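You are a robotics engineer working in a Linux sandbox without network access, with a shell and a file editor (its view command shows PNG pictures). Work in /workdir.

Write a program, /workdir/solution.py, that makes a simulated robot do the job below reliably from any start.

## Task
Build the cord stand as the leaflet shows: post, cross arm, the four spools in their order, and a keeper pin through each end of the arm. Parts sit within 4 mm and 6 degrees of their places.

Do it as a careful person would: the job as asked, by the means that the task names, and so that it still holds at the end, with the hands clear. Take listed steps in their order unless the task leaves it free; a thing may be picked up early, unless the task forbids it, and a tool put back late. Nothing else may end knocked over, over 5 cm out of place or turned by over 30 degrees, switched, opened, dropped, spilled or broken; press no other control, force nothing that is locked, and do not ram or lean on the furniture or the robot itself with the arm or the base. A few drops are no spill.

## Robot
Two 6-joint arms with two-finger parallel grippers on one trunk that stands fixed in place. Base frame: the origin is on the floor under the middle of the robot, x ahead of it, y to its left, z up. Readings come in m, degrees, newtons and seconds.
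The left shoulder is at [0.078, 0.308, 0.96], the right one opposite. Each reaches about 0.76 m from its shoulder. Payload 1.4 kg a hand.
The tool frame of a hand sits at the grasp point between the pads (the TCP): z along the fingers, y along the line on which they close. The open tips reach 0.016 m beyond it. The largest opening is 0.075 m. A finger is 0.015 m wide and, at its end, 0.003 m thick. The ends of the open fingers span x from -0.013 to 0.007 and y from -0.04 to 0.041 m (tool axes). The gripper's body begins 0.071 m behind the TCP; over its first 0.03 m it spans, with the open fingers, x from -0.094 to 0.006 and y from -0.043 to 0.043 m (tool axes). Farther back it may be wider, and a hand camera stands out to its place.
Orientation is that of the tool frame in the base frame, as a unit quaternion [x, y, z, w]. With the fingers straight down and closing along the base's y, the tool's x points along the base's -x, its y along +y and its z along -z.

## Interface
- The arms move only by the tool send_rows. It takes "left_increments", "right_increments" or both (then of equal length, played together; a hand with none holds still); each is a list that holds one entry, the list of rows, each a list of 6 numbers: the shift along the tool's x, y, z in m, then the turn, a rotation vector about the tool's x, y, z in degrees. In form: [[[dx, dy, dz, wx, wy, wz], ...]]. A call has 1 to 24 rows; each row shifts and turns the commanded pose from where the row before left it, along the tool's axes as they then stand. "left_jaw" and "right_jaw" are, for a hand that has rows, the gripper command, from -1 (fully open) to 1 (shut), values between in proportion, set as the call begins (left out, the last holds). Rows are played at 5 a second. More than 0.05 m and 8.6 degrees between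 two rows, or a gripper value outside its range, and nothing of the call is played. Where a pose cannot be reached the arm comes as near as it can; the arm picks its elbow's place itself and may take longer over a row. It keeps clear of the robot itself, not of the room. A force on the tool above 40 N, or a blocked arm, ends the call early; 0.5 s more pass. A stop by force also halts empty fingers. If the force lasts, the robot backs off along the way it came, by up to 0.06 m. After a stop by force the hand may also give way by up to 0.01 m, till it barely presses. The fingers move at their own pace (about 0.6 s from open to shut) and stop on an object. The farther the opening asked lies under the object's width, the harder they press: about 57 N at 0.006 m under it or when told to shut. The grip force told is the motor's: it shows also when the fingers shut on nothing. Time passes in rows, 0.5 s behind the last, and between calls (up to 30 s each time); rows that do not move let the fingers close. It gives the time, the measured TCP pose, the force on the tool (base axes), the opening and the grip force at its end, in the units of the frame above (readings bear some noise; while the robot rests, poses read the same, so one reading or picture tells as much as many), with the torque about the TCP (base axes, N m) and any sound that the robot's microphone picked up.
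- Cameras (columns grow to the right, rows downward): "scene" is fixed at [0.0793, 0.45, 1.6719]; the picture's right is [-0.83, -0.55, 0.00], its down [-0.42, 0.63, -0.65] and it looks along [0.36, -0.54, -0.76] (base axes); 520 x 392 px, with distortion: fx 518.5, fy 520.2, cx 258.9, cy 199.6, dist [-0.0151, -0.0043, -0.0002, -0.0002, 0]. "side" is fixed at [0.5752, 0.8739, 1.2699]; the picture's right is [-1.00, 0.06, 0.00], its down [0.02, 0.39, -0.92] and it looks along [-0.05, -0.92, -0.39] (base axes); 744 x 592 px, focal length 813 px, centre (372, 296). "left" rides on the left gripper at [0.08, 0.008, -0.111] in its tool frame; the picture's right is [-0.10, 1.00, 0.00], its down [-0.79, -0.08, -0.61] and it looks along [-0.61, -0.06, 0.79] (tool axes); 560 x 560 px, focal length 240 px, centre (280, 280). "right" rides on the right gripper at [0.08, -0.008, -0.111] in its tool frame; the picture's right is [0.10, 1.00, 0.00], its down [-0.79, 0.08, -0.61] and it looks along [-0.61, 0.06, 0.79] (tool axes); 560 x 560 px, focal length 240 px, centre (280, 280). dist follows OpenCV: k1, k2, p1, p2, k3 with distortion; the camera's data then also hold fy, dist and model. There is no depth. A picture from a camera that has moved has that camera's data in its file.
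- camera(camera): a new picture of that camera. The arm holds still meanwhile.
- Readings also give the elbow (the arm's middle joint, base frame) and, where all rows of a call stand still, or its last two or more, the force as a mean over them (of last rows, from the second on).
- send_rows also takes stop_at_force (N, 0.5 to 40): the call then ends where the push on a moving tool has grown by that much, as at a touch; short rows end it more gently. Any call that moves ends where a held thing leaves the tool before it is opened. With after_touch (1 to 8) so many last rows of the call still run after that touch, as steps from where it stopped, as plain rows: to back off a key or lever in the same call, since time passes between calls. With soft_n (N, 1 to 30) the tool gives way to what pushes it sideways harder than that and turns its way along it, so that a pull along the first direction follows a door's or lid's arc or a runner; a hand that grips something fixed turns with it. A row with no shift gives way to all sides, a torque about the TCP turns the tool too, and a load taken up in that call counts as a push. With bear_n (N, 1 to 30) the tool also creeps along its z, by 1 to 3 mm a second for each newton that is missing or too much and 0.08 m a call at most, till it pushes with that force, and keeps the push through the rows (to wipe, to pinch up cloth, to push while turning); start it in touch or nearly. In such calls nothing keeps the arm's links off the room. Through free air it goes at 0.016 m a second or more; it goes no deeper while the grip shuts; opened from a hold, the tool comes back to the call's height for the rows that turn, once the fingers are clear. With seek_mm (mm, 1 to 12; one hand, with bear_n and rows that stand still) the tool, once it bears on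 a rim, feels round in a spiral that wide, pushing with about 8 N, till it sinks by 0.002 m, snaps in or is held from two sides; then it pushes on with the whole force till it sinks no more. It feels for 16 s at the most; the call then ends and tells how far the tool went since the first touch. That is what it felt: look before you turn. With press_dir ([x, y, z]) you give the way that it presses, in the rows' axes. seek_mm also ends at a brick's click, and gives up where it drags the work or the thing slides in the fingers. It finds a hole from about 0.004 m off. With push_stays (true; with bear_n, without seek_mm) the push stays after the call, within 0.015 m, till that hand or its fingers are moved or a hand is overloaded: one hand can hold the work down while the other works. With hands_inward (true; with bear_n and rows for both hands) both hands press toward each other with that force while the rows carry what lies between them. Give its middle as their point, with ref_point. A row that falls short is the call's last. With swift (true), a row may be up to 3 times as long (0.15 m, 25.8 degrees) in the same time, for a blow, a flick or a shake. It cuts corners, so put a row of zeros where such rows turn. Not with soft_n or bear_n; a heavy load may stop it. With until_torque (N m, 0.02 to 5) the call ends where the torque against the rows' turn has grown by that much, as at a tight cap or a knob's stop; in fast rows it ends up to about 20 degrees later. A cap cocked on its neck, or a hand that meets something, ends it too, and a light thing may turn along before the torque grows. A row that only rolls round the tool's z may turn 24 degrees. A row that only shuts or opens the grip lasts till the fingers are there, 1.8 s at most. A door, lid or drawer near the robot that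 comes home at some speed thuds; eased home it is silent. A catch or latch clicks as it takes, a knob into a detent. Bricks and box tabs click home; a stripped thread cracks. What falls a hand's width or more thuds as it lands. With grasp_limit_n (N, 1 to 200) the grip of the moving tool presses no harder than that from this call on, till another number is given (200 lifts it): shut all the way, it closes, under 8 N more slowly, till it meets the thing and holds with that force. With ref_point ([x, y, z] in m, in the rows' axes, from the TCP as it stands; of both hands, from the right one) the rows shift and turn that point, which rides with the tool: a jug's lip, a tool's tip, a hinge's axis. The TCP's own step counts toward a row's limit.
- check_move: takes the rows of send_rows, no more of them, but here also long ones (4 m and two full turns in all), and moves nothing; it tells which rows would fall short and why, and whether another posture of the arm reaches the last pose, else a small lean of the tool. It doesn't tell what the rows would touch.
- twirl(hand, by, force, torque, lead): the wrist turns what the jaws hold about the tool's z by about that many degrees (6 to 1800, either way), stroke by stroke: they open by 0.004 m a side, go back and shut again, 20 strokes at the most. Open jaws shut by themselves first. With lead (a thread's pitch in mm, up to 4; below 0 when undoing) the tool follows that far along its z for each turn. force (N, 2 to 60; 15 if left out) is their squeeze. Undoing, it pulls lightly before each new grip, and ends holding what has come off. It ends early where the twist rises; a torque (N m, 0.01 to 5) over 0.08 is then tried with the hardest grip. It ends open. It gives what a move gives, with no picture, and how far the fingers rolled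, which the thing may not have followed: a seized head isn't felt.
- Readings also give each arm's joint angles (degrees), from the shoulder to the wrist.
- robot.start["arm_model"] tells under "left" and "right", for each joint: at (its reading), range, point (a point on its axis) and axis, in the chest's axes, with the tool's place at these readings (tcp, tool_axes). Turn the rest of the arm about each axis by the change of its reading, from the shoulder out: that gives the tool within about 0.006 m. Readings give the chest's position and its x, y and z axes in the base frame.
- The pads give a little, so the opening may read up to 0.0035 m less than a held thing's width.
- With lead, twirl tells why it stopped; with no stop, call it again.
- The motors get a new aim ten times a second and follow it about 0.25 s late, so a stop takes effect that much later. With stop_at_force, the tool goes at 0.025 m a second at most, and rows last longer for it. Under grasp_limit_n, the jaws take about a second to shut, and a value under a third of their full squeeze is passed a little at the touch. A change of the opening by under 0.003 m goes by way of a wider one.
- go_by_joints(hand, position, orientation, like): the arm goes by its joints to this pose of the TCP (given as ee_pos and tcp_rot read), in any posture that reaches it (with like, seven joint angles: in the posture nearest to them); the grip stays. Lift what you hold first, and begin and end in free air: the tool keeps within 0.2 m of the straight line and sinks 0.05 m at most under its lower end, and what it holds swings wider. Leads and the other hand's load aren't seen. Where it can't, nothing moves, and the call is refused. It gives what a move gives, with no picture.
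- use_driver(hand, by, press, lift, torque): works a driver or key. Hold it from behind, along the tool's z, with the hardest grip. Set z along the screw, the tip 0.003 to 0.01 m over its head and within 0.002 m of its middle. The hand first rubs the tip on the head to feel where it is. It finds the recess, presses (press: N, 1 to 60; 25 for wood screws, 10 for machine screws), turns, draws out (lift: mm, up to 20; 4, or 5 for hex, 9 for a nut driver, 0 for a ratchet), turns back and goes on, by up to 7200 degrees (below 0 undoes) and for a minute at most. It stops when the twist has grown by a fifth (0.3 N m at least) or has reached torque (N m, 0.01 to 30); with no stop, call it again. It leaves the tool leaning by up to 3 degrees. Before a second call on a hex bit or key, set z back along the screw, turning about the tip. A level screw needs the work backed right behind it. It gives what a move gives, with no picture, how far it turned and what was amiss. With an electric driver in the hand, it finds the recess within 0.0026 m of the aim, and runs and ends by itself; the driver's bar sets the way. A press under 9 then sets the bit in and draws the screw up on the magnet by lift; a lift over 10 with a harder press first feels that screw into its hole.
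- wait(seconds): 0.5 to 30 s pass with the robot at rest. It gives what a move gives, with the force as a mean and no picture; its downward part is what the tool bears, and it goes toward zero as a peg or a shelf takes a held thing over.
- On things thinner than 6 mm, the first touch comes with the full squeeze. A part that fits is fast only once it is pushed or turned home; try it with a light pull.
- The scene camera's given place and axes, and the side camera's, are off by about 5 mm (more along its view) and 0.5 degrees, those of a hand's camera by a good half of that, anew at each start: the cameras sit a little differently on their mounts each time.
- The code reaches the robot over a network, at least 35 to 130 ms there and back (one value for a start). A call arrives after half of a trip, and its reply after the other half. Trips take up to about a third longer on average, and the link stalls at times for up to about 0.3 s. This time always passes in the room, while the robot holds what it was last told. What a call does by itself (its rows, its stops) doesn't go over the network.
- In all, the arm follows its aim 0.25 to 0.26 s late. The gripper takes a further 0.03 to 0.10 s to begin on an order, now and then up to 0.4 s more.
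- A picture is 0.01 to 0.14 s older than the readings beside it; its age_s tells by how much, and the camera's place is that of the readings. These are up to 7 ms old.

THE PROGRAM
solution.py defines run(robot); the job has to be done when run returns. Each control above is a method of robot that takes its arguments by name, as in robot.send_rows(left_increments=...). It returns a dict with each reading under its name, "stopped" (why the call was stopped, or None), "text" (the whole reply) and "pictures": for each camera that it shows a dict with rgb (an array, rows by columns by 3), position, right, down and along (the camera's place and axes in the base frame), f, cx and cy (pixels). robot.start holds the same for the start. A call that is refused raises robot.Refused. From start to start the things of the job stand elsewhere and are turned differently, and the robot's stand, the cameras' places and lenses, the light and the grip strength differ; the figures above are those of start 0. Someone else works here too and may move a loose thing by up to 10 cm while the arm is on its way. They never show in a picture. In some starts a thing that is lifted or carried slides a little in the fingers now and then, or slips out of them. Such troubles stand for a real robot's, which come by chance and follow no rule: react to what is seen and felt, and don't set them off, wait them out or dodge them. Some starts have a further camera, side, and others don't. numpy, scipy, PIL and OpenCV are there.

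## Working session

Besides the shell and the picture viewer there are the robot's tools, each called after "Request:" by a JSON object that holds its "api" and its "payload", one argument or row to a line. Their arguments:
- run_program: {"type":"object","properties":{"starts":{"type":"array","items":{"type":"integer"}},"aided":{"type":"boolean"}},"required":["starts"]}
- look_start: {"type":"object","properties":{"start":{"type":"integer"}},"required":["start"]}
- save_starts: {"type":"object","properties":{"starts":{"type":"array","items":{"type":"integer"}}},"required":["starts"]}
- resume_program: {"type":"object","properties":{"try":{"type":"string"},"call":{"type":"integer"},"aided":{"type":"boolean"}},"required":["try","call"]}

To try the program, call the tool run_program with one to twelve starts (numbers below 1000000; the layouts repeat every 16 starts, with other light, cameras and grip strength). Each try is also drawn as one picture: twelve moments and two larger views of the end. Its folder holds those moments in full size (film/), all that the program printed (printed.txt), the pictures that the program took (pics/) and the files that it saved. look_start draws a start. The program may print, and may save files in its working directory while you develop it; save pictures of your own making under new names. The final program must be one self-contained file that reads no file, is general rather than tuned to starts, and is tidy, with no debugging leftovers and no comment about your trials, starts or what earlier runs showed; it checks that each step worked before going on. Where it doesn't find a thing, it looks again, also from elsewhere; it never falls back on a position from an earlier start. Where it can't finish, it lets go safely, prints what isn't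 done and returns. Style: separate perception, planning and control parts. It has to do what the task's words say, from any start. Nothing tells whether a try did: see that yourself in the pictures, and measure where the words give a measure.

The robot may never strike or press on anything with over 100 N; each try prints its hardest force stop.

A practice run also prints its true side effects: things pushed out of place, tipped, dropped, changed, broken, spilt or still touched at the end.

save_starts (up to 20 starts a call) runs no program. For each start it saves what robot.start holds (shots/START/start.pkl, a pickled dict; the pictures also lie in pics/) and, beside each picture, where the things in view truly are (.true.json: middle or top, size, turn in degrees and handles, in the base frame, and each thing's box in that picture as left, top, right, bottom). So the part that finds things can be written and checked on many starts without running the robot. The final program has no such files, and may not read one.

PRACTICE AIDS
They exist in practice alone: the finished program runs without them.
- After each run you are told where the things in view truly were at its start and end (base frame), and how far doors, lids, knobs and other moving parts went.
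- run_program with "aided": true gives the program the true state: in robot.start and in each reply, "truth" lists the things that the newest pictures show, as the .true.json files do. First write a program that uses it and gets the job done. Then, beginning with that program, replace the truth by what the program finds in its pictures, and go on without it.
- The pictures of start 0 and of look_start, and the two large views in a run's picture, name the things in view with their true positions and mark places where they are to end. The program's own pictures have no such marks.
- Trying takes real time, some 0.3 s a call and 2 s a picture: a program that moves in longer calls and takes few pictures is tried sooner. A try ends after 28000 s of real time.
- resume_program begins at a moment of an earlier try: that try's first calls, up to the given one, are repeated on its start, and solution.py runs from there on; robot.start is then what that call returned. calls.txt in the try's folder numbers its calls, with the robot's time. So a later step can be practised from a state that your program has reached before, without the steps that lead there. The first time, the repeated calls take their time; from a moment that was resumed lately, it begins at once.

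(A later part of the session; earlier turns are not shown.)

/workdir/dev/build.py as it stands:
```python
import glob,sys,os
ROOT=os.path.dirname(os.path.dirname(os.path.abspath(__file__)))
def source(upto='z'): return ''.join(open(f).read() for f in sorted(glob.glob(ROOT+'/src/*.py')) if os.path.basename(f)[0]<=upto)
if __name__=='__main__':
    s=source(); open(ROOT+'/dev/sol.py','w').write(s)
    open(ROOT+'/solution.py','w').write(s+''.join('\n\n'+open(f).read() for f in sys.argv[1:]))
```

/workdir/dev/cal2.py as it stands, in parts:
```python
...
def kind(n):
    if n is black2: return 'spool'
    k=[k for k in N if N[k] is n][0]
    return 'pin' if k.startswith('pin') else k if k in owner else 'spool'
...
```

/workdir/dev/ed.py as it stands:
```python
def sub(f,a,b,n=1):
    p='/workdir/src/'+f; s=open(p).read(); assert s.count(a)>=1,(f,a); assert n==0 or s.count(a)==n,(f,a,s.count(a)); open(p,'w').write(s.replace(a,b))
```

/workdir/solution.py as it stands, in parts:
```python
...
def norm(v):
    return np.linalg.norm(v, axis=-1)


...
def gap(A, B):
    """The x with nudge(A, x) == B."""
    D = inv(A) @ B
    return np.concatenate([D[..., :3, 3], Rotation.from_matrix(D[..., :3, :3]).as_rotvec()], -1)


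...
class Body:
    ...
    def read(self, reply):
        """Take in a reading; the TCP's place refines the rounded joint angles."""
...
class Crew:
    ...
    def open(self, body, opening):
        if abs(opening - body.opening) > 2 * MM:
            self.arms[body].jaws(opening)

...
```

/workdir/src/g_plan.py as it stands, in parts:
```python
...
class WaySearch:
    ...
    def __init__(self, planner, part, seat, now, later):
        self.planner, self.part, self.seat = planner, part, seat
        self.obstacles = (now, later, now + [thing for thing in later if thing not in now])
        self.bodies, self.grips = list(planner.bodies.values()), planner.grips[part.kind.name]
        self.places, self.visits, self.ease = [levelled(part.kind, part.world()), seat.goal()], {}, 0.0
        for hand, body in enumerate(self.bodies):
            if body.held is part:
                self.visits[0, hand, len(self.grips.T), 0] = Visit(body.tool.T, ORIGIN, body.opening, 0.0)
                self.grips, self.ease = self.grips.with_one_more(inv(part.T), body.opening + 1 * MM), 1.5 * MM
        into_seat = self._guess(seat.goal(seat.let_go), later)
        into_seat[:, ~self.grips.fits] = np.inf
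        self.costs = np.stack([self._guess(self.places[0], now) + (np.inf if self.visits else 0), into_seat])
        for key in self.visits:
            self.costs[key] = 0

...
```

```bash
cd /workdir; sed -n 1,300p src/i_job.py
```

```text
# ----------------------------------------------------------------------------
# Both arms: moving about, looking, taking and putting down
# ----------------------------------------------------------------------------

# Points of the board's left half to look at (m), each with a line of sight.
FIRST_SIGHTS = (((0.0, 0.27), (0.35, 0.1, -1)), ((0.03, 0.08), (0.5, -0.45, -1)), ((0.08, 0.2), (0.8, -0.1, -1)))
MORE_SIGHTS = (((-0.15, 0.12), (0, -0.3, -1)), ((-0.12, 0.4), (0, 0.3, -1)), ((0.18, 0.05), (0.8, -0.6, -1)),
               ((0.18, 0.35), (0.8, 0.3, -1)), ((-0.04, 0.05), (0.4, -1, -0.6)), ((0.0, 0.5), (0.3, 0.5, -1)))
EMPTY = 1.2 * MM


class Crew:
    """The two arms with their cameras."""

    def __init__(self, robot):
        self.world = World()
        self.bodies = {side: Body(robot.start, side) for side in SIDES}
        self.arms = {body: Arm(robot, body, self.bodies) for body in self.bodies.values()}
        self.eyes = Eyes(robot, self.world, self.bodies)
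        self.planner = Planner(self.world, self.bodies)
        self.last_view = None

    def go(self, body, q):
        """Bring an arm to a posture by a free path."""
        path = self.planner.path(body, q)
        if path is None:
            raise Trouble(f"no free path for the {body.side} arm")
        self.arms[body].follow(path)

    def open(self, body, opening):
        if abs(opening - body.opening) > 2 * MM:
            self.arms[body].jaws(opening)

    def park(self, body):
        T = self.planner.parking(body)
        if norm(body.tool.T[:3, 3] - T[:3, 3]) > 0.04:
            self.go(body, body.model.ik(T))

    def make_way(self, body):
        """Park the other arm; if this one bars its path, this one goes first."""
        try:
            self.park(self.planner.other(body))
        except Trouble:
            self.park(body)
            self.park(self.planner.other(body))

    def rise(self, body):
        """Lift a hand above whatever may lie on the table unseen."""
        height = self.world.board.T[2, 3] + 0.12 - body.tool.T[2, 3]
        if height > 0.02:
            with contextlib.suppress(Trouble):
                self.go(body, self.planner.space(body).raised(body.q, height))

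    def look(self, body):
        """A placed picture from a hand; what it shows of the loose parts is taken in."""
        view = self.eyes.look(body.side) or self.eyes.look(body.side)
        if view is None:
            raise Trouble(f"the {body.side} camera's picture could not be placed")
        self.eyes.review(view)
        self.last_view = view
        return view

    def look_at(self, body, point, wish, distance=0.38):
        """A placed picture of a point, about along a wished line of sight; None if the hand can't get one."""
        with contextlib.suppress(Trouble):
            self.make_way(body)
            q, _ = self.planner.viewpoint(body, np.array([point + 0.03 * EZ]), distance,
                                          lambda sights: 4 * norm(sights - unit(wish)) ** 2)
            if q is not None:
                self.go(body, q)
                return self.look(body)
        return None

    def tour(self, sights):
        """Pictures of the whole table, each half by its own hand."""
        for side, sign in SIDES.items():
            for (x, y), wish in sights:
                point = apply(self.world.board.T, (x, y * sign, -0.03))
                yield self.look_at(self.bodies[side], point, np.array(wish) * (1, sign, 1))

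    def survey(self):
        """Find the board and the parts; the pictures also teach each arm where it truly is."""
        world = self.world
        views = self.eyes.find_board(False) or self.eyes.find_board(True)
        if not views:
            raise Trouble("the board was not found")
        Finder(world, views).find(world.post)
        views += self.tour(FIRST_SIGHTS)
        world.post.state = "lost"
        finder = Finder(world, [view for view in views if view is not None])
        world.leaflet = finder.leaflet()
        for part in world.parts:
            finder.find(part)

    def _more_views(self, part):
        """Ever more pictures in which a lost part may show, the cheapest first."""
        yield [self.last_view]
        for body in self.arms:
            self.rise(body)
        yield [self.eyes.look(name) for name in self.eyes.fixed]
        if part.cov is not None:
            point = part.centre()
            point[2] = min(point[2], self.world.board.T[2, 3] + 0.07)
            for body in sorted(self.arms, key=lambda body: norm(body.chain.base - point)):
                outward = unit((point - body.chain.base) * (1, 1, 0))
                for swing in (0, 50, -50):
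                    yield [self.look_at(body, point, spin(2, swing * DEG) @ outward * (0.5 + abs(swing) / 100) - EZ, 0.3)]
        for view in self.tour(FIRST_SIGHTS + MORE_SIGHTS):
            yield [view]

    def search(self, part):
        """Look for a lost part from one place after another. True if it was found."""
        views = []
        for more in self._more_views(part):
            more = [view for view in more if view is not None]
            views = views[-3:] + more
            if more and (part.seat and self.eyes.find_in_seat(more, part) or Finder(self.world, views).find(part)):
                return True
        return False

    def notice_drops(self):
        """A hand whose fingers now shut on nothing has lost its part."""
        for body, arm in self.arms.items():
            if body.held is not None:
                with contextlib.suppress(Trouble):
                    arm.jaws(0)
                if body.opening < EMPTY:
                    body.held.hang_on(None)
                    body.held.state, body.held, self.last_view = "lost", None, None

    def grip(self, part, leg):
        """Bring the open fingers round a loose part, correcting by sight, and shut them."""
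        body, arm, kind = leg.body, self.arms[leg.body], part.kind
        tool, away = leg.take.tool, leg.take.away
        grip, known = inv(leg.source) @ tool, self.world.with_state("loose")
        self.make_way(body)
        self.open(body, min(body.opening, leg.take.opening))
        self.go(body, body.model.ik(moved(tool, away)))
        self.open(body, leg.take.opening)
        for share in (0.4, 0.0):
            self.look(body)
            if known != self.world.with_state("loose"):
                raise Changed("a part has been moved")
            tool = nearest_twin(kind, part.T, leg.source) @ grip
            change = gap(leg.take.tool, tool)
            if norm(change[:3]) > 6 * MM or norm(change[3:]) > 8 * DEG:
                raise Changed(f"the {part.name} lies otherwise than planned")
            arm.reach(moved(tool, share * away), 1.5 * MM if share else 1 * MM, 10 * MM * EZ)
        off = gap(body.tool.T, tool) * (1, 0, 1, 0, 1, 0)
        arm.jaws(0)
        self.last_view = None
        if abs(body.opening - leg.width) > 5.5 * MM or body.opening < EMPTY:
            arm.jaws(leg.take.opening)
            arm.straight(moved(tool, away), touching=True)
            self.look(body)
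            raise Trouble(f"the fingers missed the {part.name}")
        part.T, part.state, body.held = nudge(np.eye(4), off) @ inv(grip), "held", part
        part.parent, part.cov = body.tool, grip_doubt(kind, part.T, 1.3, 2.5)

    def take(self, part, leg):
        with self.planner.trying(leg.body, leg.take):
            self.grip(part, leg)
        self.arms[leg.body].straight(moved(leg.body.tool.T, LIFT * EZ), touching=True)

    def release(self, body, visit):
        """Open the fingers and back off; the part counts as loose where it was let go."""
        part, arm = body.held, self.arms[body]
        arm.jaws(min(visit.opening, WIDEST))
        part.hang_on(None)
        part.state, body.held, self.last_view = "loose", None, None
        part.cov = loose_doubt(part.kind, part.T, 1.5, 3)
        with contextlib.suppress(Trouble):
            arm.straight(moved(body.tool.T, visit.away), touching=True)

    def put_down(self, part, leg):
        """Leave the held part at a resting place."""
        body, arm = leg.body, self.arms[leg.body]
        self.make_way(body)
        self.go(body, body.model.ik(moved(leg.give.tool, 0.035 * EZ)))
        self.eyes.measure([self.look(body)], part)
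        tool = nearest_twin(part.kind, leg.target, leg.give.tool @ part.T) @ inv(part.T)
        change = gap(leg.give.tool, tool)
        if norm(change[:3]) > 6 * MM or norm(change[3:]) > 8 * DEG:
            raise Changed(f"the {part.name} has slid in the fingers")
        arm.reach(moved(tool, 4 * MM * EZ), 1.5 * MM)
        arm.straight(moved(tool, -1 * MM * EZ), touching=True)
        self.release(body, leg.give)
        part.seat = None
        self.look(body)

    def abandon(self, body):
        """Set the held part down just as it hangs in the hand: on a free spot, or else right below."""
        part, arm, world = body.held, self.arms[body], self.world
        points = np.vstack([apply(part.T, part.shape.probes), finger_probes(body.opening), HAND_PROBES])
        spots = [apply(T, part.shape.centre) for T in self.planner.resting_places(part, self.planner.obstacles())]
        for spot in sorted(spots, key=lambda spot: norm(spot - part.centre()))[:15] + [part.centre()]:
            tool = moved(body.tool.T, spot - part.centre())
            tool = moved(tool, (world.ground(apply(tool, points)) - apply(tool, points)[:, 2]).max() * EZ)
            with contextlib.suppress(Trouble):
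                self.go(body, body.model.ik(moved(tool, 0.035 * EZ)))
                arm.straight(tool, touching=True)
                break
        self.release(body, Visit(body.tool.T, STAND_OFF * EZ, body.opening + 15 * MM, 0))
        part.state, part.seat = "lost", None


# ----------------------------------------------------------------------------
# Fitting one part
# ----------------------------------------------------------------------------

class Fitting:
    """Brings a held part into its seat while the other hand's camera watches from the side."""

    def __init__(self, crew, part, leg, seat):
        self.crew, self.part, self.leg, self.seat = crew, part, leg, seat
        self.body, self.arm, self.watcher = leg.body, crew.arms[leg.body], None
        self.twin = inv(seat.goal()) @ leg.target
        self.axis = seat.goal()[:3, 2]

    def tool_at(self, out, square=False):
        """The tool's pose with the part so far out of its seat."""
        return moved(self.seat.goal(out, square), self.seat.lift * EZ) @ self.twin @ inv(self.part.T)

    def tip(self):
        """The part's leading point, in the tool frame."""
        return apply(self.part.T @ inv(self.twin), self.seat.tip)

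    def miss(self):
        """How far the leading point is from its place: to the side, and out."""
        miss = (apply(self.body.tool.T, self.tip()) - apply(self.tool_at(0), self.tip())) @ self.seat.goal()[:3, :3]
        return norm(miss[:2]), miss[2]

    def views(self):
        """New pictures, and whether the thing that carries the seat showed in them."""
        views = []
        for body in filter(None, (self.body, self.watcher)):
            with contextlib.suppress(Trouble):
                views.append(self.crew.look(body))
        if not views or self.seat.base not in self.crew.world.parts:
            return views, bool(views)
        return views, (self.crew.eyes.measure(views, self.seat.base) or 0) >= FITS

    def inspect(self):
        """Measure the seat and the held part. True if both were seen."""
        views, seen = self.views()
        share = self.crew.eyes.measure(views, self.part) if views else 0
        note("   miss", (apply(self.body.tool.T, self.tip()) - apply(self.tool_at(0), self.tip())) @ self.seat.goal()[:3, :3] / MM, gap(self.tool_at(0), self.body.tool.T)[3:] / DEG, seen, share, "base", gap(self.seat.base.seat.T, self.seat.base.T) / POSE_UNITS if isinstance(self.seat.base, Part) else "")
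        return seen and (share is None or share >= FITS)

    def post_watcher(self):
        crew, seat, other = self.crew, self.seat, self.crew.planner.other(self.body)
        home = self.tool_at(seat.let_go)
        tools = [self.tool_at(seat.depth), self.tool_at(seat.depth / 2), home, moved(home, self.leg.give.away)]
        postures = [q for q in self.body.model.ik(np.array(tools)) if not np.isnan(q).any()]
        points = np.array([apply(seat.goal(seat.depth + out), seat.tip) for out in (0.003, 0.015)])
        q = crew.planner.watchpoint(other, self.body, postures, points, self.axis)
        if q is not None:
            with contextlib.suppress(Trouble):
                crew.go(other, q)
                self.watcher = other
        note("watcher", q is not None, self.watcher is not None)

    def check_room(self):
        """The part may have slid in the fingers; the hand must still fit where it has to go."""
        change = gap(self.leg.give.tool, self.tool_at(self.seat.let_go))
        if norm(change[:3]) > 9 * MM or norm(change[3:]) > 10 * DEG:
            raise Changed(f"the {self.part.name} has slid in the fingers")

    def align(self):
        """Hold the leading point just before the mouth of the seat."""
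        seat = self.seat
        for _ in range(3):
            self.check_room()
            self.arm.reach(self.tool_at(seat.depth + 3.5 * MM), seat.slack, self.tip(), self.axis, 6)
            if self.inspect() and self.miss()[0] < 1.3 * seat.slack + 0.3 * MM:
                return

    def enter(self):
        """Try to go in; True if the pictures show that the part did."""
        seat = self.seat
        self.part.seat = seat
        self.arm.straight(self.tool_at(seat.depth - 10 * MM), 4 * MM, touching=True)
        self.crew.world.foot.cov += spread(0.3, 0.3, 0, 0, 0, 0.2)
        note("entered", np.array(self.miss()) / MM, self.body.force)
        seen = self.inspect()
        aside, out = self.miss()
        return seen and out < seat.depth - 6 * MM and aside < 5 * MM

    def draw_back(self, clear):
        """Move straight out of the seat until the leading point is so far clear of its mouth."""
        way = self.seat.depth + clear - self.miss()[1]
        if way > 1 * MM:
            self.arm.straight(moved(self.body.tool.T, self.axis * way), touching=True)

    def slide_home(self):
        """Go in by short moves, so that a jam builds up little force, and push the part home."""
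        seat, arm, body = self.seat, self.arm, self.body
        for _ in range(9):
```

```bash
cd /workdir; sed -n 301,530p src/i_job.py
```

```text
            stop = max(self.miss()[1] - 22 * MM, seat.let_go)
            arm.straight(self.tool_at(stop, square=True), 5 * MM, touching=True)
            note("slid", np.array(self.miss()) / MM, body.force)
            if self.miss()[1] > stop + 6 * MM:
                self.inspect()
            elif stop == seat.let_go:
                break
        for share in (1, 1.5, 2) if seat.force else ():
            with contextlib.suppress(Blocked):
                arm.straight(moved(body.tool.T, -self.axis * np.clip(self.miss()[1] + 1 * MM, 1 * MM, 10 * MM)),
                             push=(-self.axis * share * seat.force, self.tip()))
            note("pushed", np.array(self.miss()) / MM, body.force)
            arm.straight(body.tool.T, touching=True)
            self.inspect()
            if self.miss()[1] < 1.2 * MM:
                break

    def finish(self):
        """The part is in its seat: bring it home, let go, and see where it is."""
        self.part.seat = self.seat
        with contextlib.suppress(Trouble):
            self.slide_home()
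        self.crew.release(self.body, self.leg.give)
        self.part.state = "lost"
        views, _ = self.views()
        if views:
            self.crew.eyes.find_in_seat(views, self.part)

    def run(self):
        crew, body, seat = self.crew, self.body, self.seat
        crew.make_way(body)
        crew.go(body, body.model.ik(self.tool_at(seat.depth + HOVER + 0.01)))
        self.post_watcher()
        self.inspect()
        try:
            for _ in range(6):
                self.align()
                if self.enter():
                    break
                self.draw_back(5 * MM)
                self.inspect()
            else:
                raise Trouble(f"the {self.part.name} did not enter")
        except Trouble:
            with contextlib.suppress(Trouble):
                self.draw_back(HOVER + 0.01)
            raise
        self.finish()
        with contextlib.suppress(Trouble):
            crew.make_way(body)


# ----------------------------------------------------------------------------
# The job
# ----------------------------------------------------------------------------

class Job:
    """Fills the seats in the leaflet's order."""

    def __init__(self, robot):
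        self.crew = Crew(robot)
        self.world, self.planner = self.crew.world, self.crew.planner
        self.missing, self.weighed = set(), set()

    def find_lost_parts(self, seat):
        """Search for all lost parts; one that stays missing is searched for again when its turn comes."""
        for part in self.world.with_state("lost"):
            wanted = part in seat.parts or part in seat.base.chain()
            if (wanted or part not in self.missing) and not self.crew.search(part):
                self.missing.add(part)

    def carry_aside(self, part, leg):
        self.crew.take(part, leg)
        with self.planner.trying(leg.body, leg.give):
            self.crew.put_down(part, leg)

    def forestall(self, seat):
        """Move a part early that the growing stand would shut in. True if there was one."""
        stand = inv(self.world.foot.world())
        for part in self.world.with_state("loose"):
            x, y, _ = apply(stand, part.centre())
            case = seat, part, round(x / 0.01), round(y / 0.01)
            if part.kind.round and part not in seat.parts and x > -0.1 and abs(y) < 0.2 and case not in self.weighed:
                leg = self.planner.way_aside(part) if self.planner.best_moved_before(part, seat) else None
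                if leg is not None:
                    note("forestall", part.name, leg.body.side, leg.cost)
                    self.carry_aside(part, leg)
                    return True
                self.weighed.add(case)
        return False

    def make_room(self, parts):
        """Move a neighbour away from parts that can't be reached. True if there was one."""
        for part, other in itertools.product(parts, self.world.with_state("loose")):
            near = other.shape.distance(apply(inv(other.T) @ part.T, part.shape.probes)).min() < 0.04
            leg = self.planner.way_aside(other) if near and other not in parts else None
            if leg is not None:
                self.carry_aside(other, leg)
                return True
        return False

    def fetch(self, seat):
        """Take the part that has the best way to a seat."""
        parts = [part for part in seat.parts if part.state == "loose"]
        if not parts:
            raise Trouble(f"the {seat.parts[0].name} was not found")
        options = [(part, leg) for part in parts if (leg := self.planner.way(part, seat)) is not None]
        if options:
            part, leg = min(options, key=lambda option: option[1].cost)
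            note("fetch", part.name, leg.body.side, leg.final, leg.cost, "width", leg.width / MM, leg.take.cost, leg.give.cost)
            self.crew.take(part, leg)
        elif not self.make_room(parts):
            for part in parts:
                part.state, self.crew.last_view = "lost", None
            raise Trouble(f"the {seat.parts[0].name} can't be reached")

    def deliver(self, part, seat, regrip):
        """Bring the held part to its seat, or to where it can be taken anew."""
        if part in seat.parts:
            leg = self.planner.way(part, seat, (1, 2) if regrip else (0, 1, 2))
        else:
            leg = self.planner.way_aside(part)
        note("deliver", part.name, leg and (leg.body.side, leg.final, round(leg.cost, 1)))
        if leg is None:
            self.crew.abandon(next(body for body in self.crew.arms if body.held is part))
            return
        with self.planner.trying(leg.body, leg.give):
            if leg.final:
                Fitting(self.crew, part, leg, seat).run()
            else:
                self.crew.put_down(part, leg)

    def reseat(self, seat):
        """Grip a built-in part again and bring it home, square to the foot."""
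        part = seat.tenant()
        leg = self.planner.way(part, seat, (0,))
        if leg is None:
            raise Trouble(f"the {seat.name} can't be pushed home")
        part.hang_on(None)
        part.state = "loose"
        try:
            self.crew.grip(part, leg)
        except Trouble:
            part.state = "lost"
            raise
        Fitting(self.crew, part, leg, seat).finish()

    def fill(self, seat):
        """Do one thing after another until a part sits in the seat."""
        troubles = with_this_grip = 0
        for _ in range(40):
            try:
                for part in self.world.with_state("held"):
                    self.deliver(part, seat, regrip=with_this_grip >= 2)
                    break
                else:
                    with_this_grip = 0
                    self.find_lost_parts(seat)
                    if seat.filled():
                        note("RESULT", seat.name, gap(seat.T, seat.tenant().T) / POSE_UNITS)
                        return
                    if seat.tenant() is not None:
                        self.reseat(seat)
                    elif not self.forestall(seat):
                        self.fetch(seat)
            except Trouble as trouble:
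                note("TROUBLE", trouble)
                troubles, with_this_grip = troubles + 1, with_this_grip + 1
                if troubles > 9:
                    raise
                self.crew.notice_drops()
        raise Trouble(f"the {seat.name} could not be brought to its place")

    def audit(self):
        """Look at the finished stand from both sides; a part that doesn't show in its seat is lost."""
        crew, world = self.crew, self.world
        views = [crew.look_at(crew.bodies[side], world.arm.centre(), (0.8, -0.5 * sign, -0.8), 0.27)
                 for side, sign in SIDES.items()]
        views = [view for view in views if view is not None]
        for part in world.parts[1:] if views else ():
            share = crew.eyes.measure(views, part)
            note("audit", part.name, share, gap(part.seat.T, part.T) / POSE_UNITS)
            if share is not None and share < 0.35 and part.kind.round:
                part.state = "lost"

    def askew(self):
        """Whether the cross arm stands turned within its play by more than is good for the pins' places."""
        return abs(gap(self.world.arm.seat.goal(square=True), self.world.arm.world())[5]) > 1.4 * DEG

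    def run(self):
        self.crew.survey()
        for _ in range(4):
            for seat in self.planner.seats:
                self.fill(seat)
            self.audit()
            note("askew", gap(self.world.arm.seat.goal(square=True), self.world.arm.world()) / POSE_UNITS)
            if self.askew():
                with contextlib.suppress(Trouble):
                    self.reseat(self.planner.seats[1])
            elif not self.undone():
                return

    def undone(self):
        return [seat.name for seat in self.planner.seats if not seat.filled()]

    def withdraw(self):
        """Set down whatever is still held, and take the hands away."""
        for body in sorted(self.crew.arms, key=lambda body: body.held is None):
            with contextlib.suppress(Trouble):
                if body.held is not None:
                    self.crew.abandon(body)
        for body in list(self.crew.arms) * 2:
            with contextlib.suppress(Trouble):
                self.crew.park(body)


def note(*words):
    pass


def run(robot):
    job = Job(robot)
    try:
        job.run()
    except Trouble as trouble:
        print(f"Giving up: {trouble}.")
    job.withdraw()
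    print("Not in place: " + ", ".join(job.undone()) + "." if job.undone() else "The cord stand is built.")
```

```bash
cd /workdir; cat dev/t_plan.py; cat dev/job.py; cat runs/014_start60/notes.txt | head -60; ls runs/014_start60
```

```text
import sys; sys.path.insert(0,'dev')
from t_start import *
import sol
sol.note=lambda *w: print('      ',*[np.round(x,1) if isinstance(x,np.ndarray) else x for x in w])
def load(n):
    for m in (n,n+16,n-16):
        try: d=pickle.load(open(f'v/world{m}.pkl','rb'))
        except FileNotFoundError: continue
        if all(s=='loose' for s,_ in d['parts']): break
    robot=Still(n); W=World(); B={h:Body(robot.start,h) for h in SIDES}
    W.board.T=pose(p=d['bt'])
    for p,(s,T) in zip(W.parts,d['parts']):
        p.state,p.T=s,W.board.T@T
        if s=='loose' and not any(norm(p.T[:3,3]-S[:3,3])<.006 for S in W.sockets(p)): p.T=W.set_down(p.T,p.shape)
    return W,B
def show(T): 
    z=T[:3,2]; return f"tilt {np.degrees(np.arccos(-z[2])):3.0f} az {np.degrees(np.arctan2(z[1],z[0])):4.0f}"
def say(part,leg,t):
    print(f"   {part.name:12s} {leg.body.side:5s} {'fit ' if leg.final else 'park'} cost {leg.cost:4.1f} w {leg.width*1000:.0f} take[{show(leg.take.tool)} open {(leg.take.opening-leg.width)*1000:2.0f} c {leg.take.cost:.1f}] give[{show(leg.give.tool)} open {(leg.give.opening-leg.width)*1000:2.0f} c {leg.give.cost:.1f}] {time.time()-t:.1f}s",flush=True)
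def simulate(W,B):
    P=Planner(W,B)
    for seat in P.seats:
        stand=inv(W.foot.world())
        for part in W.with_state('loose'):
            x,y,_=apply(stand,part.centre()); t=time.time()
            if part.kind.round and part not in seat.parts and x>-.1 and abs(y)<.2 :
                leg=P.way_aside(part) if P.best_moved_before(part,seat) else None
                if leg: print('  early before',seat.name); say(part,leg,t); part.T=leg.target
        for k in range(4):
            t=time.time(); opts=[(p,P.way(p,seat)) for p in seat.parts if p.state=='loose']
            good=[o for o in opts if o[1]]
            if not opts: print('   missing'); break
            if not good: part=opts[0][0]; print(f'   {part.name:12s} NO WAY {time.time()-t:.1f}s',(inv(W.board.T)@part.T)[:3,3]*1000); break
            part,leg=min(good,key=lambda o:o[1].cost)
            if leg.cost>2.5 or not leg.final: say(part,leg,t)
            part.T=leg.target
            if leg.final: break
        if opts: part.state='built'; part.parent=seat.base; part.T=seat.T; part.seat=seat
if __name__=='__main__':
  for n in map(int,sys.argv[1:]):
    W,B=load(n); print('layout',n,W.board.T[:2,3]); t0=time.time(); simulate(W,B); print('   total %.0fs'%(time.time()-t0))
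import sys,time,numpy as np
g={'__name__':'solution'}
def load_solution(path='/workdir/solution.py'):
    exec(compile(open(path).read(),'solution.py','exec'),g); return g
def upgrade(J):
    """Bring an older dump up to the present code."""
    W,P=J.world,J.planner
    W.wall=g['Node'](np.eye(4),W.board,g['wall_shape']())
    P.grips={p.kind.name:g['Grips'](p.kind) for p in W.parts[:3]+W.pins[:1]}
    if not hasattr(P,'setbacks'): P.setbacks={b:[] for b in P.bodies.values()}
    return J
[  2    0s p02] find post  True [ -75.1 -150.5   62.1]
[  7   13s p03] look left True 0.85 2034 [-5.8  9.4 -4.5 -2.8 -2.3  1.9]
[  9   17s p04] look left True 0.87 2077 [-0.3 -1.3  0.1 -0.  -0.1  0.1]
[ 11   19s p05] look left True 0.85 1841 [ 1.   0.5  0.3 -0.1  0.3 -0.2]
[ 14   28s p06] look right True 0.91 1321 [-0.1 10.2 -2.6 -1.6  1.8  2.8]
[ 18   36s p08] find post  True [ -75.4 -150.5   62.1]
[ 18   36s p08] find cross arm  True [135.6 -82.   15.9]
[ 18   36s p08] find red spool  True [-78.3 195.4  24.2]
[ 18   36s p08] find black spool  True [-160.2  153.4   14.5]
[ 18   36s p08] find blue spool  True [ -0.2 182.5  24.4]
[ 18   36s p08] find green spool  True [ 29.8 336.7  24.4]
[ 18   36s p08] find keeper pin  True [-125.1 -289.3   10.4]
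[ 18   36s p08] find keeper pin  True [ -61.5 -198.6    7. ]
[ 18   36s p08]    ease keeper pin [inf inf inf inf inf 4.4 inf]
[ 18   36s p08] fetch post left True 0.1 width 22.0 0.0 0.0
[ 23   73s p09] look left True 0.97 1200 [ 1.   0.8  2.7 -0.1  0.6 -0. ]
[ 30   84s p10]    jaws left 21.3
[ 31   86s p10] deliver post ('left', True, np.float64(0.0))
[ 32   92s p10]    watch cost 1.22
[ 33   98s p10] watcher True True
[ 35   98s p12] look right True 0.97 1453 [ 4.2  2.8 -2.2 -0.7  0.4  0. ]
[ 35   98s p12]       measure cross arm loose 0.82 420 [ 0.3  0.4 -0.4  2.5  0.2 -0.4]
[ 35   98s p12]       measure black spool loose 0.55 141 [-0.  -0.1  0.2  0.4  0.1 -0. ]
[ 35   98s p12] find black spool near False False
[ 35   98s p12]       measure blue spool loose 0.66 78 [ 0.1  0.3 -0.3 -0.   0.1  0. ]
[ 35   98s p12] find blue spool near True [ -7.  162.4  27.7]
[ 35   98s p12]       measure post held 0.7 466 [ 1.8 -0.1 -0.2  0.  -0.4  0.2]
[ 35   98s p12]    miss [ 2.5 -1.  52.5] [ 0.  -0.4 -0.2] True 0.7 base 
[ 37  102s p13]       measure blue spool loose 0.17 459 [0. 0. 0. 0. 0. 0.]
[ 37  102s p13] find blue spool near True [  0.2 183.1  23.9]
[ 38  102s p14]       measure black spool loose 0.59 150 [-0.  -0.1  0.1  0.5  0.1 -0. ]
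[ 38  102s p14] find black spool near False False
[ 38  102s p14]    miss [-0.7 -0.5 31.4] [-0.1  0.5 -0.2] True 0.74 base 
[ 39  105s p14] entered [ 0.6 18.9] [ 0.1 -0.2 -1.5]
[ 40  105s p15]       measure keeper pin loose 0.69 99 [ 0.1 -0.1  0.1 -0.4 -0.4  0. ]
[ 40  105s p15] find keeper pin near True [ -61.  -198.7    6. ]
[ 41  105s p16]       measure black spool loose 0.56 152 [-0.  -0.   0.1  0.4  0.1 -0. ]
[ 41  105s p16] find black spool near False False
[ 41  105s p16]       measure post held 0.7 359 [-0.1  0.   0.   0.   0.2  0. ]
[ 41  105s p16]    miss [ 0.3  0.3 18.9] [-0.1  0.2 -0. ] True 0.7 base 
[ 42  109s p16] slid [1.  2.2] [ 0.   0.  -0.3]
[ 43  110s p16] pushed [ 0.1 -0.8] [-0.2 -0.6  6.6]
[ 46  112s p18]       measure black spool loose 0.56 150 [-0.  -0.  -0.   0.4  0.1 -0. ]
[ 46  112s p18] find black spool near False False
[ 46  112s p18]    miss [ 0.1 -0.1 -0.2] [ 0. -0.  0.] True 0.74 base 
[ 49  117s p19] look left True 0.87 2254 [ 0.3  0.8 -0.3 -0.1  0.1 -0.1]
[ 50  117s p20]       measure black spool loose 0.52 181 [-0.  -0.   0.1  0.3  0.1 -0. ]
[ 50  117s p20] find black spool near False False
[ 50  117s p20]       measure blue spool loose 0.28 178 [0. 0. 0. 0. 0. 0.]
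[ 50  117s p20] find blue spool near False False
[ 50  117s p20]    in seat 0.79 5 [ 0.1  0.1 -0.8  0.2 -0.1  0.1]
[ 52  125s p20] find blue spool  False False
[ 53  125s p21] look scene True 0.97 1371 [0. 0. 0. 0. 0. 0.]
[ 54  125s p22] look side True 0.92 1068 [0. 0. 0. 0. 0. 0.]
[ 54  125s p22] find blue spool  True [ -0.2 182.9  24.6]
[ 54  125s p22] RESULT post [ 0.1  0.1 -0.8  0.2 -0.1  0.1]
[ 54  125s p22]    ease keeper pin [10.5 10.5 10.5 10.5 10.5  4.8]
[ 54  125s p22] forestall keeper pin right 8.25
[ 63  156s p24]    jaws right 11.4
[ 66  162s p25]       measure keeper pin held 0.99 140 [ 1.4  0.1 -0.9  0.  -0.1  0. ]
calls.txt
film
film.png
job_335_t.pkl
log.pkl
notes.txt
pics
printed.txt
solution.py
```

```bash
cd /workdir/dev; python - <<'E'
from ed import sub
sub('g_plan.py','''        into_seat[:, ~self.grips.fits] = np.inf
''','''        into_seat[:, ~self.grips.fits] = np.inf
        if self.visits and not part.kind.round:
            into_seat += 0.3 * norm(gap(self.places[0], self.places[1] @ part.kind.twins)[:, 3:])
''')
E
cd ..; python dev/build.py dev/tail.py; python -c "
import ast;ast.parse(open('solution.py').read())"; cat dev/ed.py; df -h /workdir | tail -1; du -sh runs
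```

```text
def sub(f,a,b,n=1):
    p='/workdir/src/'+f; s=open(p).read(); assert s.count(a)>=1,(f,a); assert n==0 or s.count(a)==n,(f,a,s.count(a)); open(p,'w').write(s.replace(a,b))
/dev/vda        252G  4.0G   78G   5% /
2.0G	runs
```

Request:
{"api": "run_program", "payload": {
  "starts": [64,49,66,51,53,54,56,57,59,63]
}}

```text
start 64: the program ran to its end; ended at 508 s after 262 calls; force stops 0; side effects: none; picture: runs/015_start64/film.png
truly, at the start (base frame, m): stand post middle [0.45, -0.225, 0.811], turned -90.0 degrees; cross arm middle [0.635, -0.197, 0.768], turned -179.0 degrees; black cord spool middle [0.591, 0.049, 0.773], turned 60.0 degrees; red cord spool middle [0.393, 0.108, 0.768], turned 19.0 degrees; green cord spool middle [0.694, -0.068, 0.764], turned -98.0 degrees; blue cord spool middle [0.505, 0.204, 0.773], turned -49.0 degrees; keeper pin middle [0.504, -0.272, 0.756], turned 132.0 degrees; keeper pin middle [0.512, -0.405, 0.756], turned 158.0 degrees; stand foot middle [0.485, -0.075, 0.767], turned -90.0 degrees; blue work board middle [0.525, -0.075, 0.756], turned -90.0 degrees
truly, at the end (base frame, m): stand post middle [0.486, -0.075, 0.819], turned -90.0 degrees; cross arm middle [0.486, -0.075, 0.881], turned -90.0 degrees; black cord spool middle [0.486, -0.037, 0.888], turned 90.0 degrees; red cord spool middle [0.486, -0.112, 0.887], turned 90.0 degrees; green cord spool middle [0.776, -0.181, 0.764], turned 34.0 degrees; blue cord spool middle [0.485, -0.152, 0.887], turned -90.0 degrees; keeper pin middle [0.503, -0.271, 0.756], turned 132.0 degrees; keeper pin middle [0.511, -0.404, 0.756], turned 158.0 degrees
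Giving up: the green spool can't be reached.
Not in place: green spool, right keeper pin, left keeper pin.

start 49: the program ran to its end; ended at 647 s after 312 calls; force stops 0; side effects: none; picture: runs/015_start49/film.png
truly, at the start (base frame, m): stand post middle [0.4, -0.175, 0.811], turned -90.0 degrees; cross arm middle [0.527, -0.272, 0.768], turned -84.0 degrees; black cord spool middle [0.328, -0.045, 0.764], turned 109.0 degrees; red cord spool middle [0.309, 0.097, 0.764], turned -125.0 degrees; green cord spool middle [0.572, 0.036, 0.773], turned -27.0 degrees; blue cord spool middle [0.345, 0.257, 0.769], turned 22.0 degrees; keeper pin middle [0.423, -0.221, 0.756], turned 45.0 degrees; keeper pin middle [0.319, -0.268, 0.759], turned 45.0 degrees; stand foot middle [0.435, -0.025, 0.767], turned -90.0 degrees; blue work board middle [0.475, -0.025, 0.756], turned -90.0 degrees
truly, at the end (base frame, m): stand post middle [0.435, -0.024, 0.819], turned -90.0 degrees; cross arm middle [0.436, -0.025, 0.881], turned -90.0 degrees; black cord spool middle [0.436, 0.012, 0.887], turned 90.0 degrees; red cord spool middle [0.436, -0.062, 0.887], turned -90.0 degrees; green cord spool middle [0.436, 0.052, 0.887], turned -90.0 degrees; blue cord spool middle [0.436, -0.102, 0.887], turned -90.0 degrees; keeper pin middle [0.436, 0.086, 0.891], turned 159.0 degrees; keeper pin middle [0.436, -0.136, 0.891], turned 73.0 degrees
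The cord stand is built.

start 66: the program ran to its end; ended at 698 s after 367 calls; force stops 0; side effects: none; picture: runs/015_start66/film.png
truly, at the start (base frame, m): stand post middle [0.4, -0.125, 0.811], turned -90.0 degrees; cross arm middle [0.311, -0.123, 0.759], turned 100.0 degrees; black cord spool middle [0.392, 0.332, 0.774], turned 139.0 degrees; red cord spool middle [0.311, 0.187, 0.764], turned -2.0 degrees; green cord spool middle [0.59, 0.294, 0.773], turned -86.0 degrees; blue cord spool middle [0.305, 0.109, 0.764], turned 158.0 degrees; keeper pin middle [0.329, 0.048, 0.759], turned 105.0 degrees; keeper pin middle [0.329, -0.322, 0.759], turned 54.0 degrees; stand foot middle [0.435, 0.025, 0.767], turned -90.0 degrees; blue work board middle [0.475, 0.025, 0.756], turned -90.0 degrees
truly, at the end (base frame, m): stand post middle [0.435, 0.025, 0.819], turned -90.0 degrees; cross arm middle [0.435, 0.025, 0.881], turned 90.0 degrees; black cord spool middle [0.435, 0.062, 0.887], turned 90.0 degrees; red cord spool middle [0.435, -0.012, 0.887], turned -90.0 degrees; green cord spool middle [0.435, 0.102, 0.887], turned -90.0 degrees; blue cord spool middle [0.435, -0.052, 0.887], turned 90.0 degrees; keeper pin middle [0.435, 0.136, 0.891], turned 107.0 degrees; keeper pin middle [0.436, -0.086, 0.891], turned -166.0 degrees
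The cord stand is built.

start 51: the program ran to its end; ended at 648 s after 345 calls; force stops 0; side effects: none; picture: runs/015_start51/film.png
truly, at the start (base frame, m): stand post middle [0.35, -0.125, 0.811], turned -90.0 degrees; cross arm middle [0.534, -0.097, 0.768], turned 101.0 degrees; black cord spool middle [0.559, 0.362, 0.768], turned -139.0 degrees; red cord spool middle [0.597, 0.22, 0.764], turned 25.0 degrees; green cord spool middle [0.248, -0.017, 0.764], turned -83.0 degrees; blue cord spool middle [0.576, 0.082, 0.764], turned 129.0 degrees; keeper pin middle [0.432, -0.173, 0.756], turned -12.0 degrees; keeper pin middle [0.304, -0.341, 0.759], turned -171.0 degrees; stand foot middle [0.385, 0.025, 0.767], turned -90.0 degrees; blue work board middle [0.425, 0.025, 0.756], turned -90.0 degrees
truly, at the end (base frame, m): stand post middle [0.385, 0.026, 0.819], turned -90.0 degrees; cross arm middle [0.385, 0.026, 0.881], turned 89.0 degrees; black cord spool middle [0.386, 0.063, 0.887], turned 89.0 degrees; red cord spool middle [0.385, -0.011, 0.887], turned -91.0 degrees; green cord spool middle [0.386, 0.103, 0.887], turned -91.0 degrees; blue cord spool middle [0.384, -0.051, 0.887], turned 89.0 degrees; keeper pin middle [0.387, 0.136, 0.891], turned 156.0 degrees; keeper pin middle [0.384, -0.086, 0.891], turned -5.0 degrees
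The cord stand is built.

start 53: the program ran to its end; ended at 765 s after 404 calls; force stops 0; side effects: none; picture: runs/015_start53/film.png
truly, at the start (base frame, m): stand post middle [0.4, -0.275, 0.811], turned -90.0 degrees; cross arm middle [0.615, -0.153, 0.764], turned -49.0 degrees; black cord spool middle [0.607, 0.156, 0.768], turned -142.0 degrees; red cord spool middle [0.371, 0.019, 0.773], turned -158.0 degrees; green cord spool middle [0.319, -0.053, 0.764], turned -1.0 degrees; blue cord spool middle [0.365, 0.229, 0.768], turned 119.0 degrees; keeper pin middle [0.415, -0.239, 0.756], turned 112.0 degrees; keeper pin middle [0.341, -0.381, 0.759], turned -29.0 degrees; stand foot middle [0.435, -0.125, 0.767], turned -90.0 degrees; blue work board middle [0.475, -0.125, 0.756], turned -90.0 degrees
truly, at the end (base frame, m): stand post middle [0.435, -0.125, 0.819], turned -90.0 degrees; cross arm middle [0.435, -0.126, 0.881], turned -90.0 degrees; black cord spool middle [0.435, -0.089, 0.887], turned 90.0 degrees; red cord spool middle [0.435, -0.163, 0.887], turned -90.0 degrees; green cord spool middle [0.435, -0.048, 0.887], turned 90.0 degrees; blue cord spool middle [0.435, -0.203, 0.887], turned 90.0 degrees; keeper pin middle [0.435, -0.014, 0.891], turned 69.0 degrees; keeper pin middle [0.435, -0.237, 0.891], turned -41.0 degrees
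truly, parts that move: brown mailer front wall turns from 90 (shut) to 0 (open) degrees: 0 at the start, 0 to 0 on the way, 0 at the end
The cord stand is built.

start 54: the program ran to its end; ended at 410 s after 180 calls; force stops 0; side effects: none; picture: runs/015_start54/film.png
truly, at the start (base frame, m): stand post middle [0.35, -0.175, 0.811], turned -90.0 degrees; cross arm middle [0.564, -0.26, 0.765], turned -136.0 degrees; black cord spool middle [0.558, 0.099, 0.768], turned -6.0 degrees; red cord spool middle [0.259, 0.012, 0.764], turned 146.0 degrees; green cord spool middle [0.322, 0.169, 0.773], turned -66.0 degrees; blue cord spool middle [0.641, 0.184, 0.764], turned -60.0 degrees; keeper pin middle [0.389, -0.209, 0.755], turned 136.0 degrees; keeper pin middle [0.315, -0.279, 0.755], turned -141.0 degrees; stand foot middle [0.385, -0.025, 0.767], turned -90.0 degrees; blue work board middle [0.425, -0.025, 0.756], turned -90.0 degrees
truly, at the end (base frame, m): stand post middle [0.385, -0.025, 0.819], turned -90.0 degrees; cross arm middle [0.386, -0.025, 0.881], turned -90.0 degrees; black cord spool middle [0.558, 0.099, 0.768], turned -6.0 degrees; red cord spool middle [0.259, 0.012, 0.764], turned 146.0 degrees; green cord spool middle [0.322, 0.169, 0.773], turned -66.0 degrees; blue cord spool middle [0.641, 0.184, 0.764], turned -60.0 degrees; keeper pin middle [0.389, -0.209, 0.755], turned 136.0 degrees; keeper pin middle [0.315, -0.279, 0.755], turned -141.0 degrees
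Giving up: a part has been moved.
Not in place: red spool, black spool, blue spool, green spool, right keeper pin, left keeper pin.

start 56: the program ran to its end; ended at 670 s after 351 calls; force stops 0; side effects: none; picture: runs/015_start56/film.png
truly, at the start (base frame, m): stand post middle [0.35, -0.125, 0.811], turned -90.0 degrees; cross arm middle [0.612, -0.085, 0.759], turned 94.0 degrees; black cord spool middle [0.38, 0.155, 0.773], turned -102.0 degrees; red cord spool middle [0.542, 0.403, 0.764], turned -116.0 degrees; green cord spool middle [0.327, 0.233, 0.773], turned -117.0 degrees; blue cord spool middle [0.599, 0.11, 0.764], turned -38.0 degrees; keeper pin middle [0.404, -0.215, 0.756], turned -164.0 degrees; keeper pin middle [0.263, -0.272, 0.759], turned -76.0 degrees; stand foot middle [0.385, 0.025, 0.767], turned -90.0 degrees; blue work board middle [0.425, 0.025, 0.756], turned -90.0 degrees
truly, at the end (base frame, m): stand post middle [0.385, 0.025, 0.819], turned -90.0 degrees; cross arm middle [0.385, 0.025, 0.881], turned 90.0 degrees; black cord spool middle [0.385, 0.062, 0.887], turned -90.0 degrees; red cord spool middle [0.385, -0.012, 0.887], turned 90.0 degrees; green cord spool middle [0.385, 0.103, 0.887], turned 90.0 degrees; blue cord spool middle [0.385, -0.053, 0.887], turned -90.0 degrees; keeper pin middle [0.385, 0.136, 0.891], turned -17.0 degrees; keeper pin middle [0.385, -0.086, 0.891], turned -74.0 degrees
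The cord stand is built.

start 57: the program ran to its end; ended at 679 s after 353 calls; force stops 0; side effects: none; picture: runs/015_start57/film.png
truly, at the start (base frame, m): stand post middle [0.35, -0.075, 0.811], turned -90.0 degrees; cross arm middle [0.486, -0.221, 0.768], turned -116.0 degrees; black cord spool middle [0.354, 0.456, 0.76], turned -69.0 degrees; red cord spool middle [0.506, 0.387, 0.773], turned -23.0 degrees; green cord spool middle [0.401, 0.256, 0.774], turned 114.0 degrees; blue cord spool middle [0.583, 0.213, 0.764], turned -147.0 degrees; keeper pin middle [0.35, -0.15, 0.769], turned -90.0 degrees; keeper pin middle [0.3, -0.187, 0.759], turned 101.0 degrees; stand foot middle [0.385, 0.075, 0.767], turned -90.0 degrees; blue work board middle [0.425, 0.075, 0.756], turned -90.0 degrees; cord stand leaflet middle [0.758, 0.183, 0.873], turned -96.0 degrees
truly, at the end (base frame, m): stand post middle [0.385, 0.076, 0.819], turned -90.0 degrees; cross arm middle [0.385, 0.076, 0.881], turned -91.0 degrees; black cord spool middle [0.386, 0.113, 0.887], turned 90.0 degrees; red cord spool middle [0.385, 0.039, 0.887], turned -91.0 degrees; green cord spool middle [0.386, 0.154, 0.887], turned 89.0 degrees; blue cord spool middle [0.385, -0.001, 0.887], turned 89.0 degrees; keeper pin middle [0.387, 0.187, 0.891], turned -99.0 degrees; keeper pin middle [0.384, -0.035, 0.891], turned 100.0 degrees
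truly, parts that move: brown mailer left front ear turns from 90 (shut) to 0 (open) degrees: -0 at the start, -0 to -0 on the way, -0 at the end
The cord stand is built.

start 59: the program ran to its end; ended at 693 s after 340 calls; force stops 0; side effects: none; picture: runs/015_start59/film.png
truly, at the start (base frame, m): stand post middle [0.45, -0.225, 0.811], turned -90.0 degrees; cross arm middle [0.667, -0.256, 0.764], turned -47.0 degrees; black cord spool middle [0.594, 0.101, 0.773], turned -22.0 degrees; red cord spool middle [0.355, 0.042, 0.764], turned -137.0 degrees; green cord spool middle [0.36, 0.13, 0.764], turned 68.0 degrees; blue cord spool middle [0.497, 0.239, 0.773], turned -95.0 degrees; keeper pin middle [0.38, -0.212, 0.759], turned -161.0 degrees; keeper pin middle [0.357, -0.374, 0.759], turned 125.0 degrees; stand foot middle [0.485, -0.075, 0.767], turned -90.0 degrees; blue work board middle [0.525, -0.075, 0.756], turned -90.0 degrees
truly, at the end (base frame, m): stand post middle [0.485, -0.075, 0.819], turned -90.0 degrees; cross arm middle [0.485, -0.075, 0.881], turned -90.0 degrees; black cord spool middle [0.485, -0.038, 0.887], turned -90.0 degrees; red cord spool middle [0.485, -0.112, 0.887], turned -90.0 degrees; green cord spool middle [0.485, 0.003, 0.887], turned 90.0 degrees; blue cord spool middle [0.485, -0.152, 0.887], turned -90.0 degrees; keeper pin middle [0.485, 0.036, 0.891], turned -156.0 degrees; keeper pin middle [0.485, -0.185, 0.891], turned -91.0 degrees
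The cord stand is built.

start 63: the program ran to its end; ended at 745 s after 387 calls; force stops 0; side effects: none; picture: runs/015_start63/film.png
truly, at the start (base frame, m): stand post middle [0.35, -0.275, 0.811], turned -90.0 degrees; cross arm middle [0.568, -0.336, 0.763], turned -54.0 degrees; black cord spool middle [0.276, -0.038, 0.764], turned 107.0 degrees; red cord spool middle [0.444, 0.174, 0.773], turned 87.0 degrees; green cord spool middle [0.299, 0.255, 0.764], turned 158.0 degrees; blue cord spool middle [0.555, 0.202, 0.768], turned 172.0 degrees; keeper pin middle [0.382, -0.27, 0.756], turned 151.0 degrees; keeper pin middle [0.317, -0.456, 0.755], turned 171.0 degrees; stand foot middle [0.385, -0.125, 0.767], turned -90.0 degrees; blue work board middle [0.425, -0.125, 0.756], turned -90.0 degrees
truly, at the end (base frame, m): stand post middle [0.385, -0.124, 0.819], turned -90.0 degrees; cross arm middle [0.385, -0.125, 0.881], turned 90.0 degrees; black cord spool middle [0.385, -0.088, 0.887], turned 90.0 degrees; red cord spool middle [0.385, -0.162, 0.887], turned 90.0 degrees; green cord spool middle [0.386, -0.048, 0.887], turned 90.0 degrees; blue cord spool middle [0.384, -0.202, 0.887], turned 89.0 degrees; keeper pin middle [0.384, -0.236, 0.891], turned 170.0 degrees; keeper pin middle [0.386, -0.014, 0.891], turned 7.0 degrees
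The cord stand is built.
```

```bash
cd /workdir; grep -vE "measure|   miss|slid|pushed|entered| look " runs/015_start64/notes.txt | cut -c1-220 | head -120
```

```text
[  2    0s p02] find post  True [ -75.1 -150.4   62. ]
[ 18   38s p08] find post  True [ -75.2 -150.3   62. ]
[ 18   38s p08] find cross arm  True [ 110.4 -121.9   19.5]
[ 18   38s p08] find red spool  True [-132.7  183.5   19. ]
[ 18   38s p08] find black spool  True [ 66.4 124.1  24. ]
[ 18   38s p08] find blue spool  True [-20.1 279.5  24.6]
[ 18   38s p08] find green spool  True [169.9   6.9  15.1]
[ 18   38s p08] find keeper pin  True [ -12.7 -330.6    6.4]
[ 18   38s p08] find keeper pin  True [ -21.  -197.     7.1]
[ 18   38s p08]    ease green spool [9.1 8.7 8.7 7.3 7.  7. ]
[ 18   38s p08] fetch post right True 0.2 width 22.0 0.0 0.0
[ 27   75s p10]    jaws right 21.1
[ 28   78s p10] deliver post ('right', True, np.float64(0.0))
[ 29   81s p10]    watch cost 1.27
[ 31   90s p10] watcher True True
[ 56  117s p23] find green spool near False False
[ 57  117s p24]    in seat 0.88 1 [ 0.5 -0.   0.1 -0.1 -0.1 -0.3]
[ 59  125s p24] find green spool  False False
[ 61  125s p26] find green spool  True [170.8   8.3  15.1]
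[ 61  125s p26] RESULT post [ 0.5 -0.   0.1 -0.1 -0.1 -0.3]
[ 61  125s p26]    ease green spool [9.1 9.1 9.1 7.6 6.3]
[ 61  125s p26] forestall green spool right 9.65
[ 71  147s p28]       reach 4 calls, miss [0.5 0.2 1.4] [ 0.1 -0.   0. ]
[ 72  149s p28]    jaws right 45.0
[ 83  174s p30] fetch cross arm right True 1.08 width 34.0 0.0 0.16
[ 90  188s p32]    jaws right 33.8
[ 91  191s p32] deliver cross arm ('right', True, np.float64(0.7))
[ 92  196s p32]    watch cost 3.1
[ 94  206s p32] watcher True True
[ 95  206s p33] find red spool near True [-133.2  185.2   19.3]
[ 98  209s p35] find red spool near True [-132.8  184.8   19.2]
[101  212s p37] find red spool near False False
[106  218s p39] find red spool near False False
[111  224s p42]    in seat 0.89 1 [-0.1 -0.2  0.6 -0.5 -0.3 -0.2]
[113  231s p42] find red spool  False False
[115  231s p44] find red spool  True [-132.7  184.3   19.6]
[115  231s p44] RESULT cross arm [-0.1 -0.2  0.6 -0.5 -0.3 -0.2]
[115  231s p44] fetch red spool right True 0.13 width 44.0 0.0 0.0
[123  249s p46]    jaws right 42.3
[124  252s p46] deliver red spool ('right', True, np.float64(0.0))
[126  259s p46]    watch cost 3.86
[128  268s p46] watcher True True
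[149  295s p56]    in seat 0.92 1 [-1.7 -0.1  0.3 -0.2 -0.2 -0. ]
[149  295s p56]    roundabout
[151  306s p56] RESULT red spool [-1.7 -0.1  0.3 -0.2 -0.2 -0. ]
[151  306s p56] fetch black spool left True 2.71 width 44.0 0.3 0.0
[161  329s p58]    jaws left 42.1
[162  332s p58] deliver black spool ('left', True, np.float64(0.0))
[163  337s p58]    watch cost 3.1
[165  346s p58] watcher True True
[186  373s p68]    in seat 0.88 1 [ 1.5  0.   0.7 -0.2 -0.2  0. ]
[188  381s p68] RESULT black spool [ 1.5  0.   0.7 -0.2 -0.2  0. ]
[188  381s p68] fetch blue spool left True 0.64 width 44.0 0.0 0.48
[195  396s p70]    jaws left 42.0
[196  398s p70] deliver blue spool ('left', True, np.float64(0.2))
[198  407s p70]    watch cost 2.79
[199  414s p70] watcher True True
[209  426s p74]       reach 4 calls, miss [0.7 0.3 0.3] [ 0.1 -0.1  0.4]
[225  445s p82]    in seat 0.87 1 [-2.3  0.5  0.9  0.2 -0.5 -0. ]
[226  451s p82] RESULT blue spool [-2.3  0.5  0.9  0.2 -0.5 -0. ]
[226  451s p82] fetch green spool right True 0.12 width 44.0 0.1 0.0
[237  477s p84]       reach 4 calls, miss [-0.1  0.2  0.1] [ 0.  -0.2  0.2]
[238  479s p84]    jaws right 43.9
[239  481s p84] deliver green spool ('right', True, np.float64(0.0))
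[240  486s p84] TROUBLE the right arm was blocked
[242  488s p84]    jaws right 0.0
[244  488s p86] find green spool  True [ 251.8 -104.8   15.8]
[244  488s p86] TROUBLE the green spool can't be reached
[246  488s p88] find green spool  True [ 251.6 -105.1   15.3]
[246  488s p88] TROUBLE the green spool can't be reached
[248  488s p90] find green spool  True [ 251.8 -104.9   15.8]
[248  488s p90] TROUBLE the green spool can't be reached
[250  488s p92] find green spool  True [ 251.7 -104.9   15.8]
[250  488s p92] TROUBLE the green spool can't be reached
[252  488s p94] find green spool  True [ 251.7 -104.9   15.8]
[252  488s p94] TROUBLE the green spool can't be reached
[254  488s p96] find green spool  True [ 251.8 -104.9   15.9]
[254  488s p96] TROUBLE the green spool can't be reached
[256  488s p98] find green spool  True [ 251.7 -104.9   15.8]
[256  488s p98] TROUBLE the green spool can't be reached
[258  488s p100] find green spool  True [ 251.8 -104.8   16.1]
[258  488s p100] TROUBLE the green spool can't be reached
[260  488s p102] find green spool  True [ 251.8 -104.8   16.1]
[260  488s p102] TROUBLE the green spool can't be reached
[262  508s p102] END cpu 69.33
```

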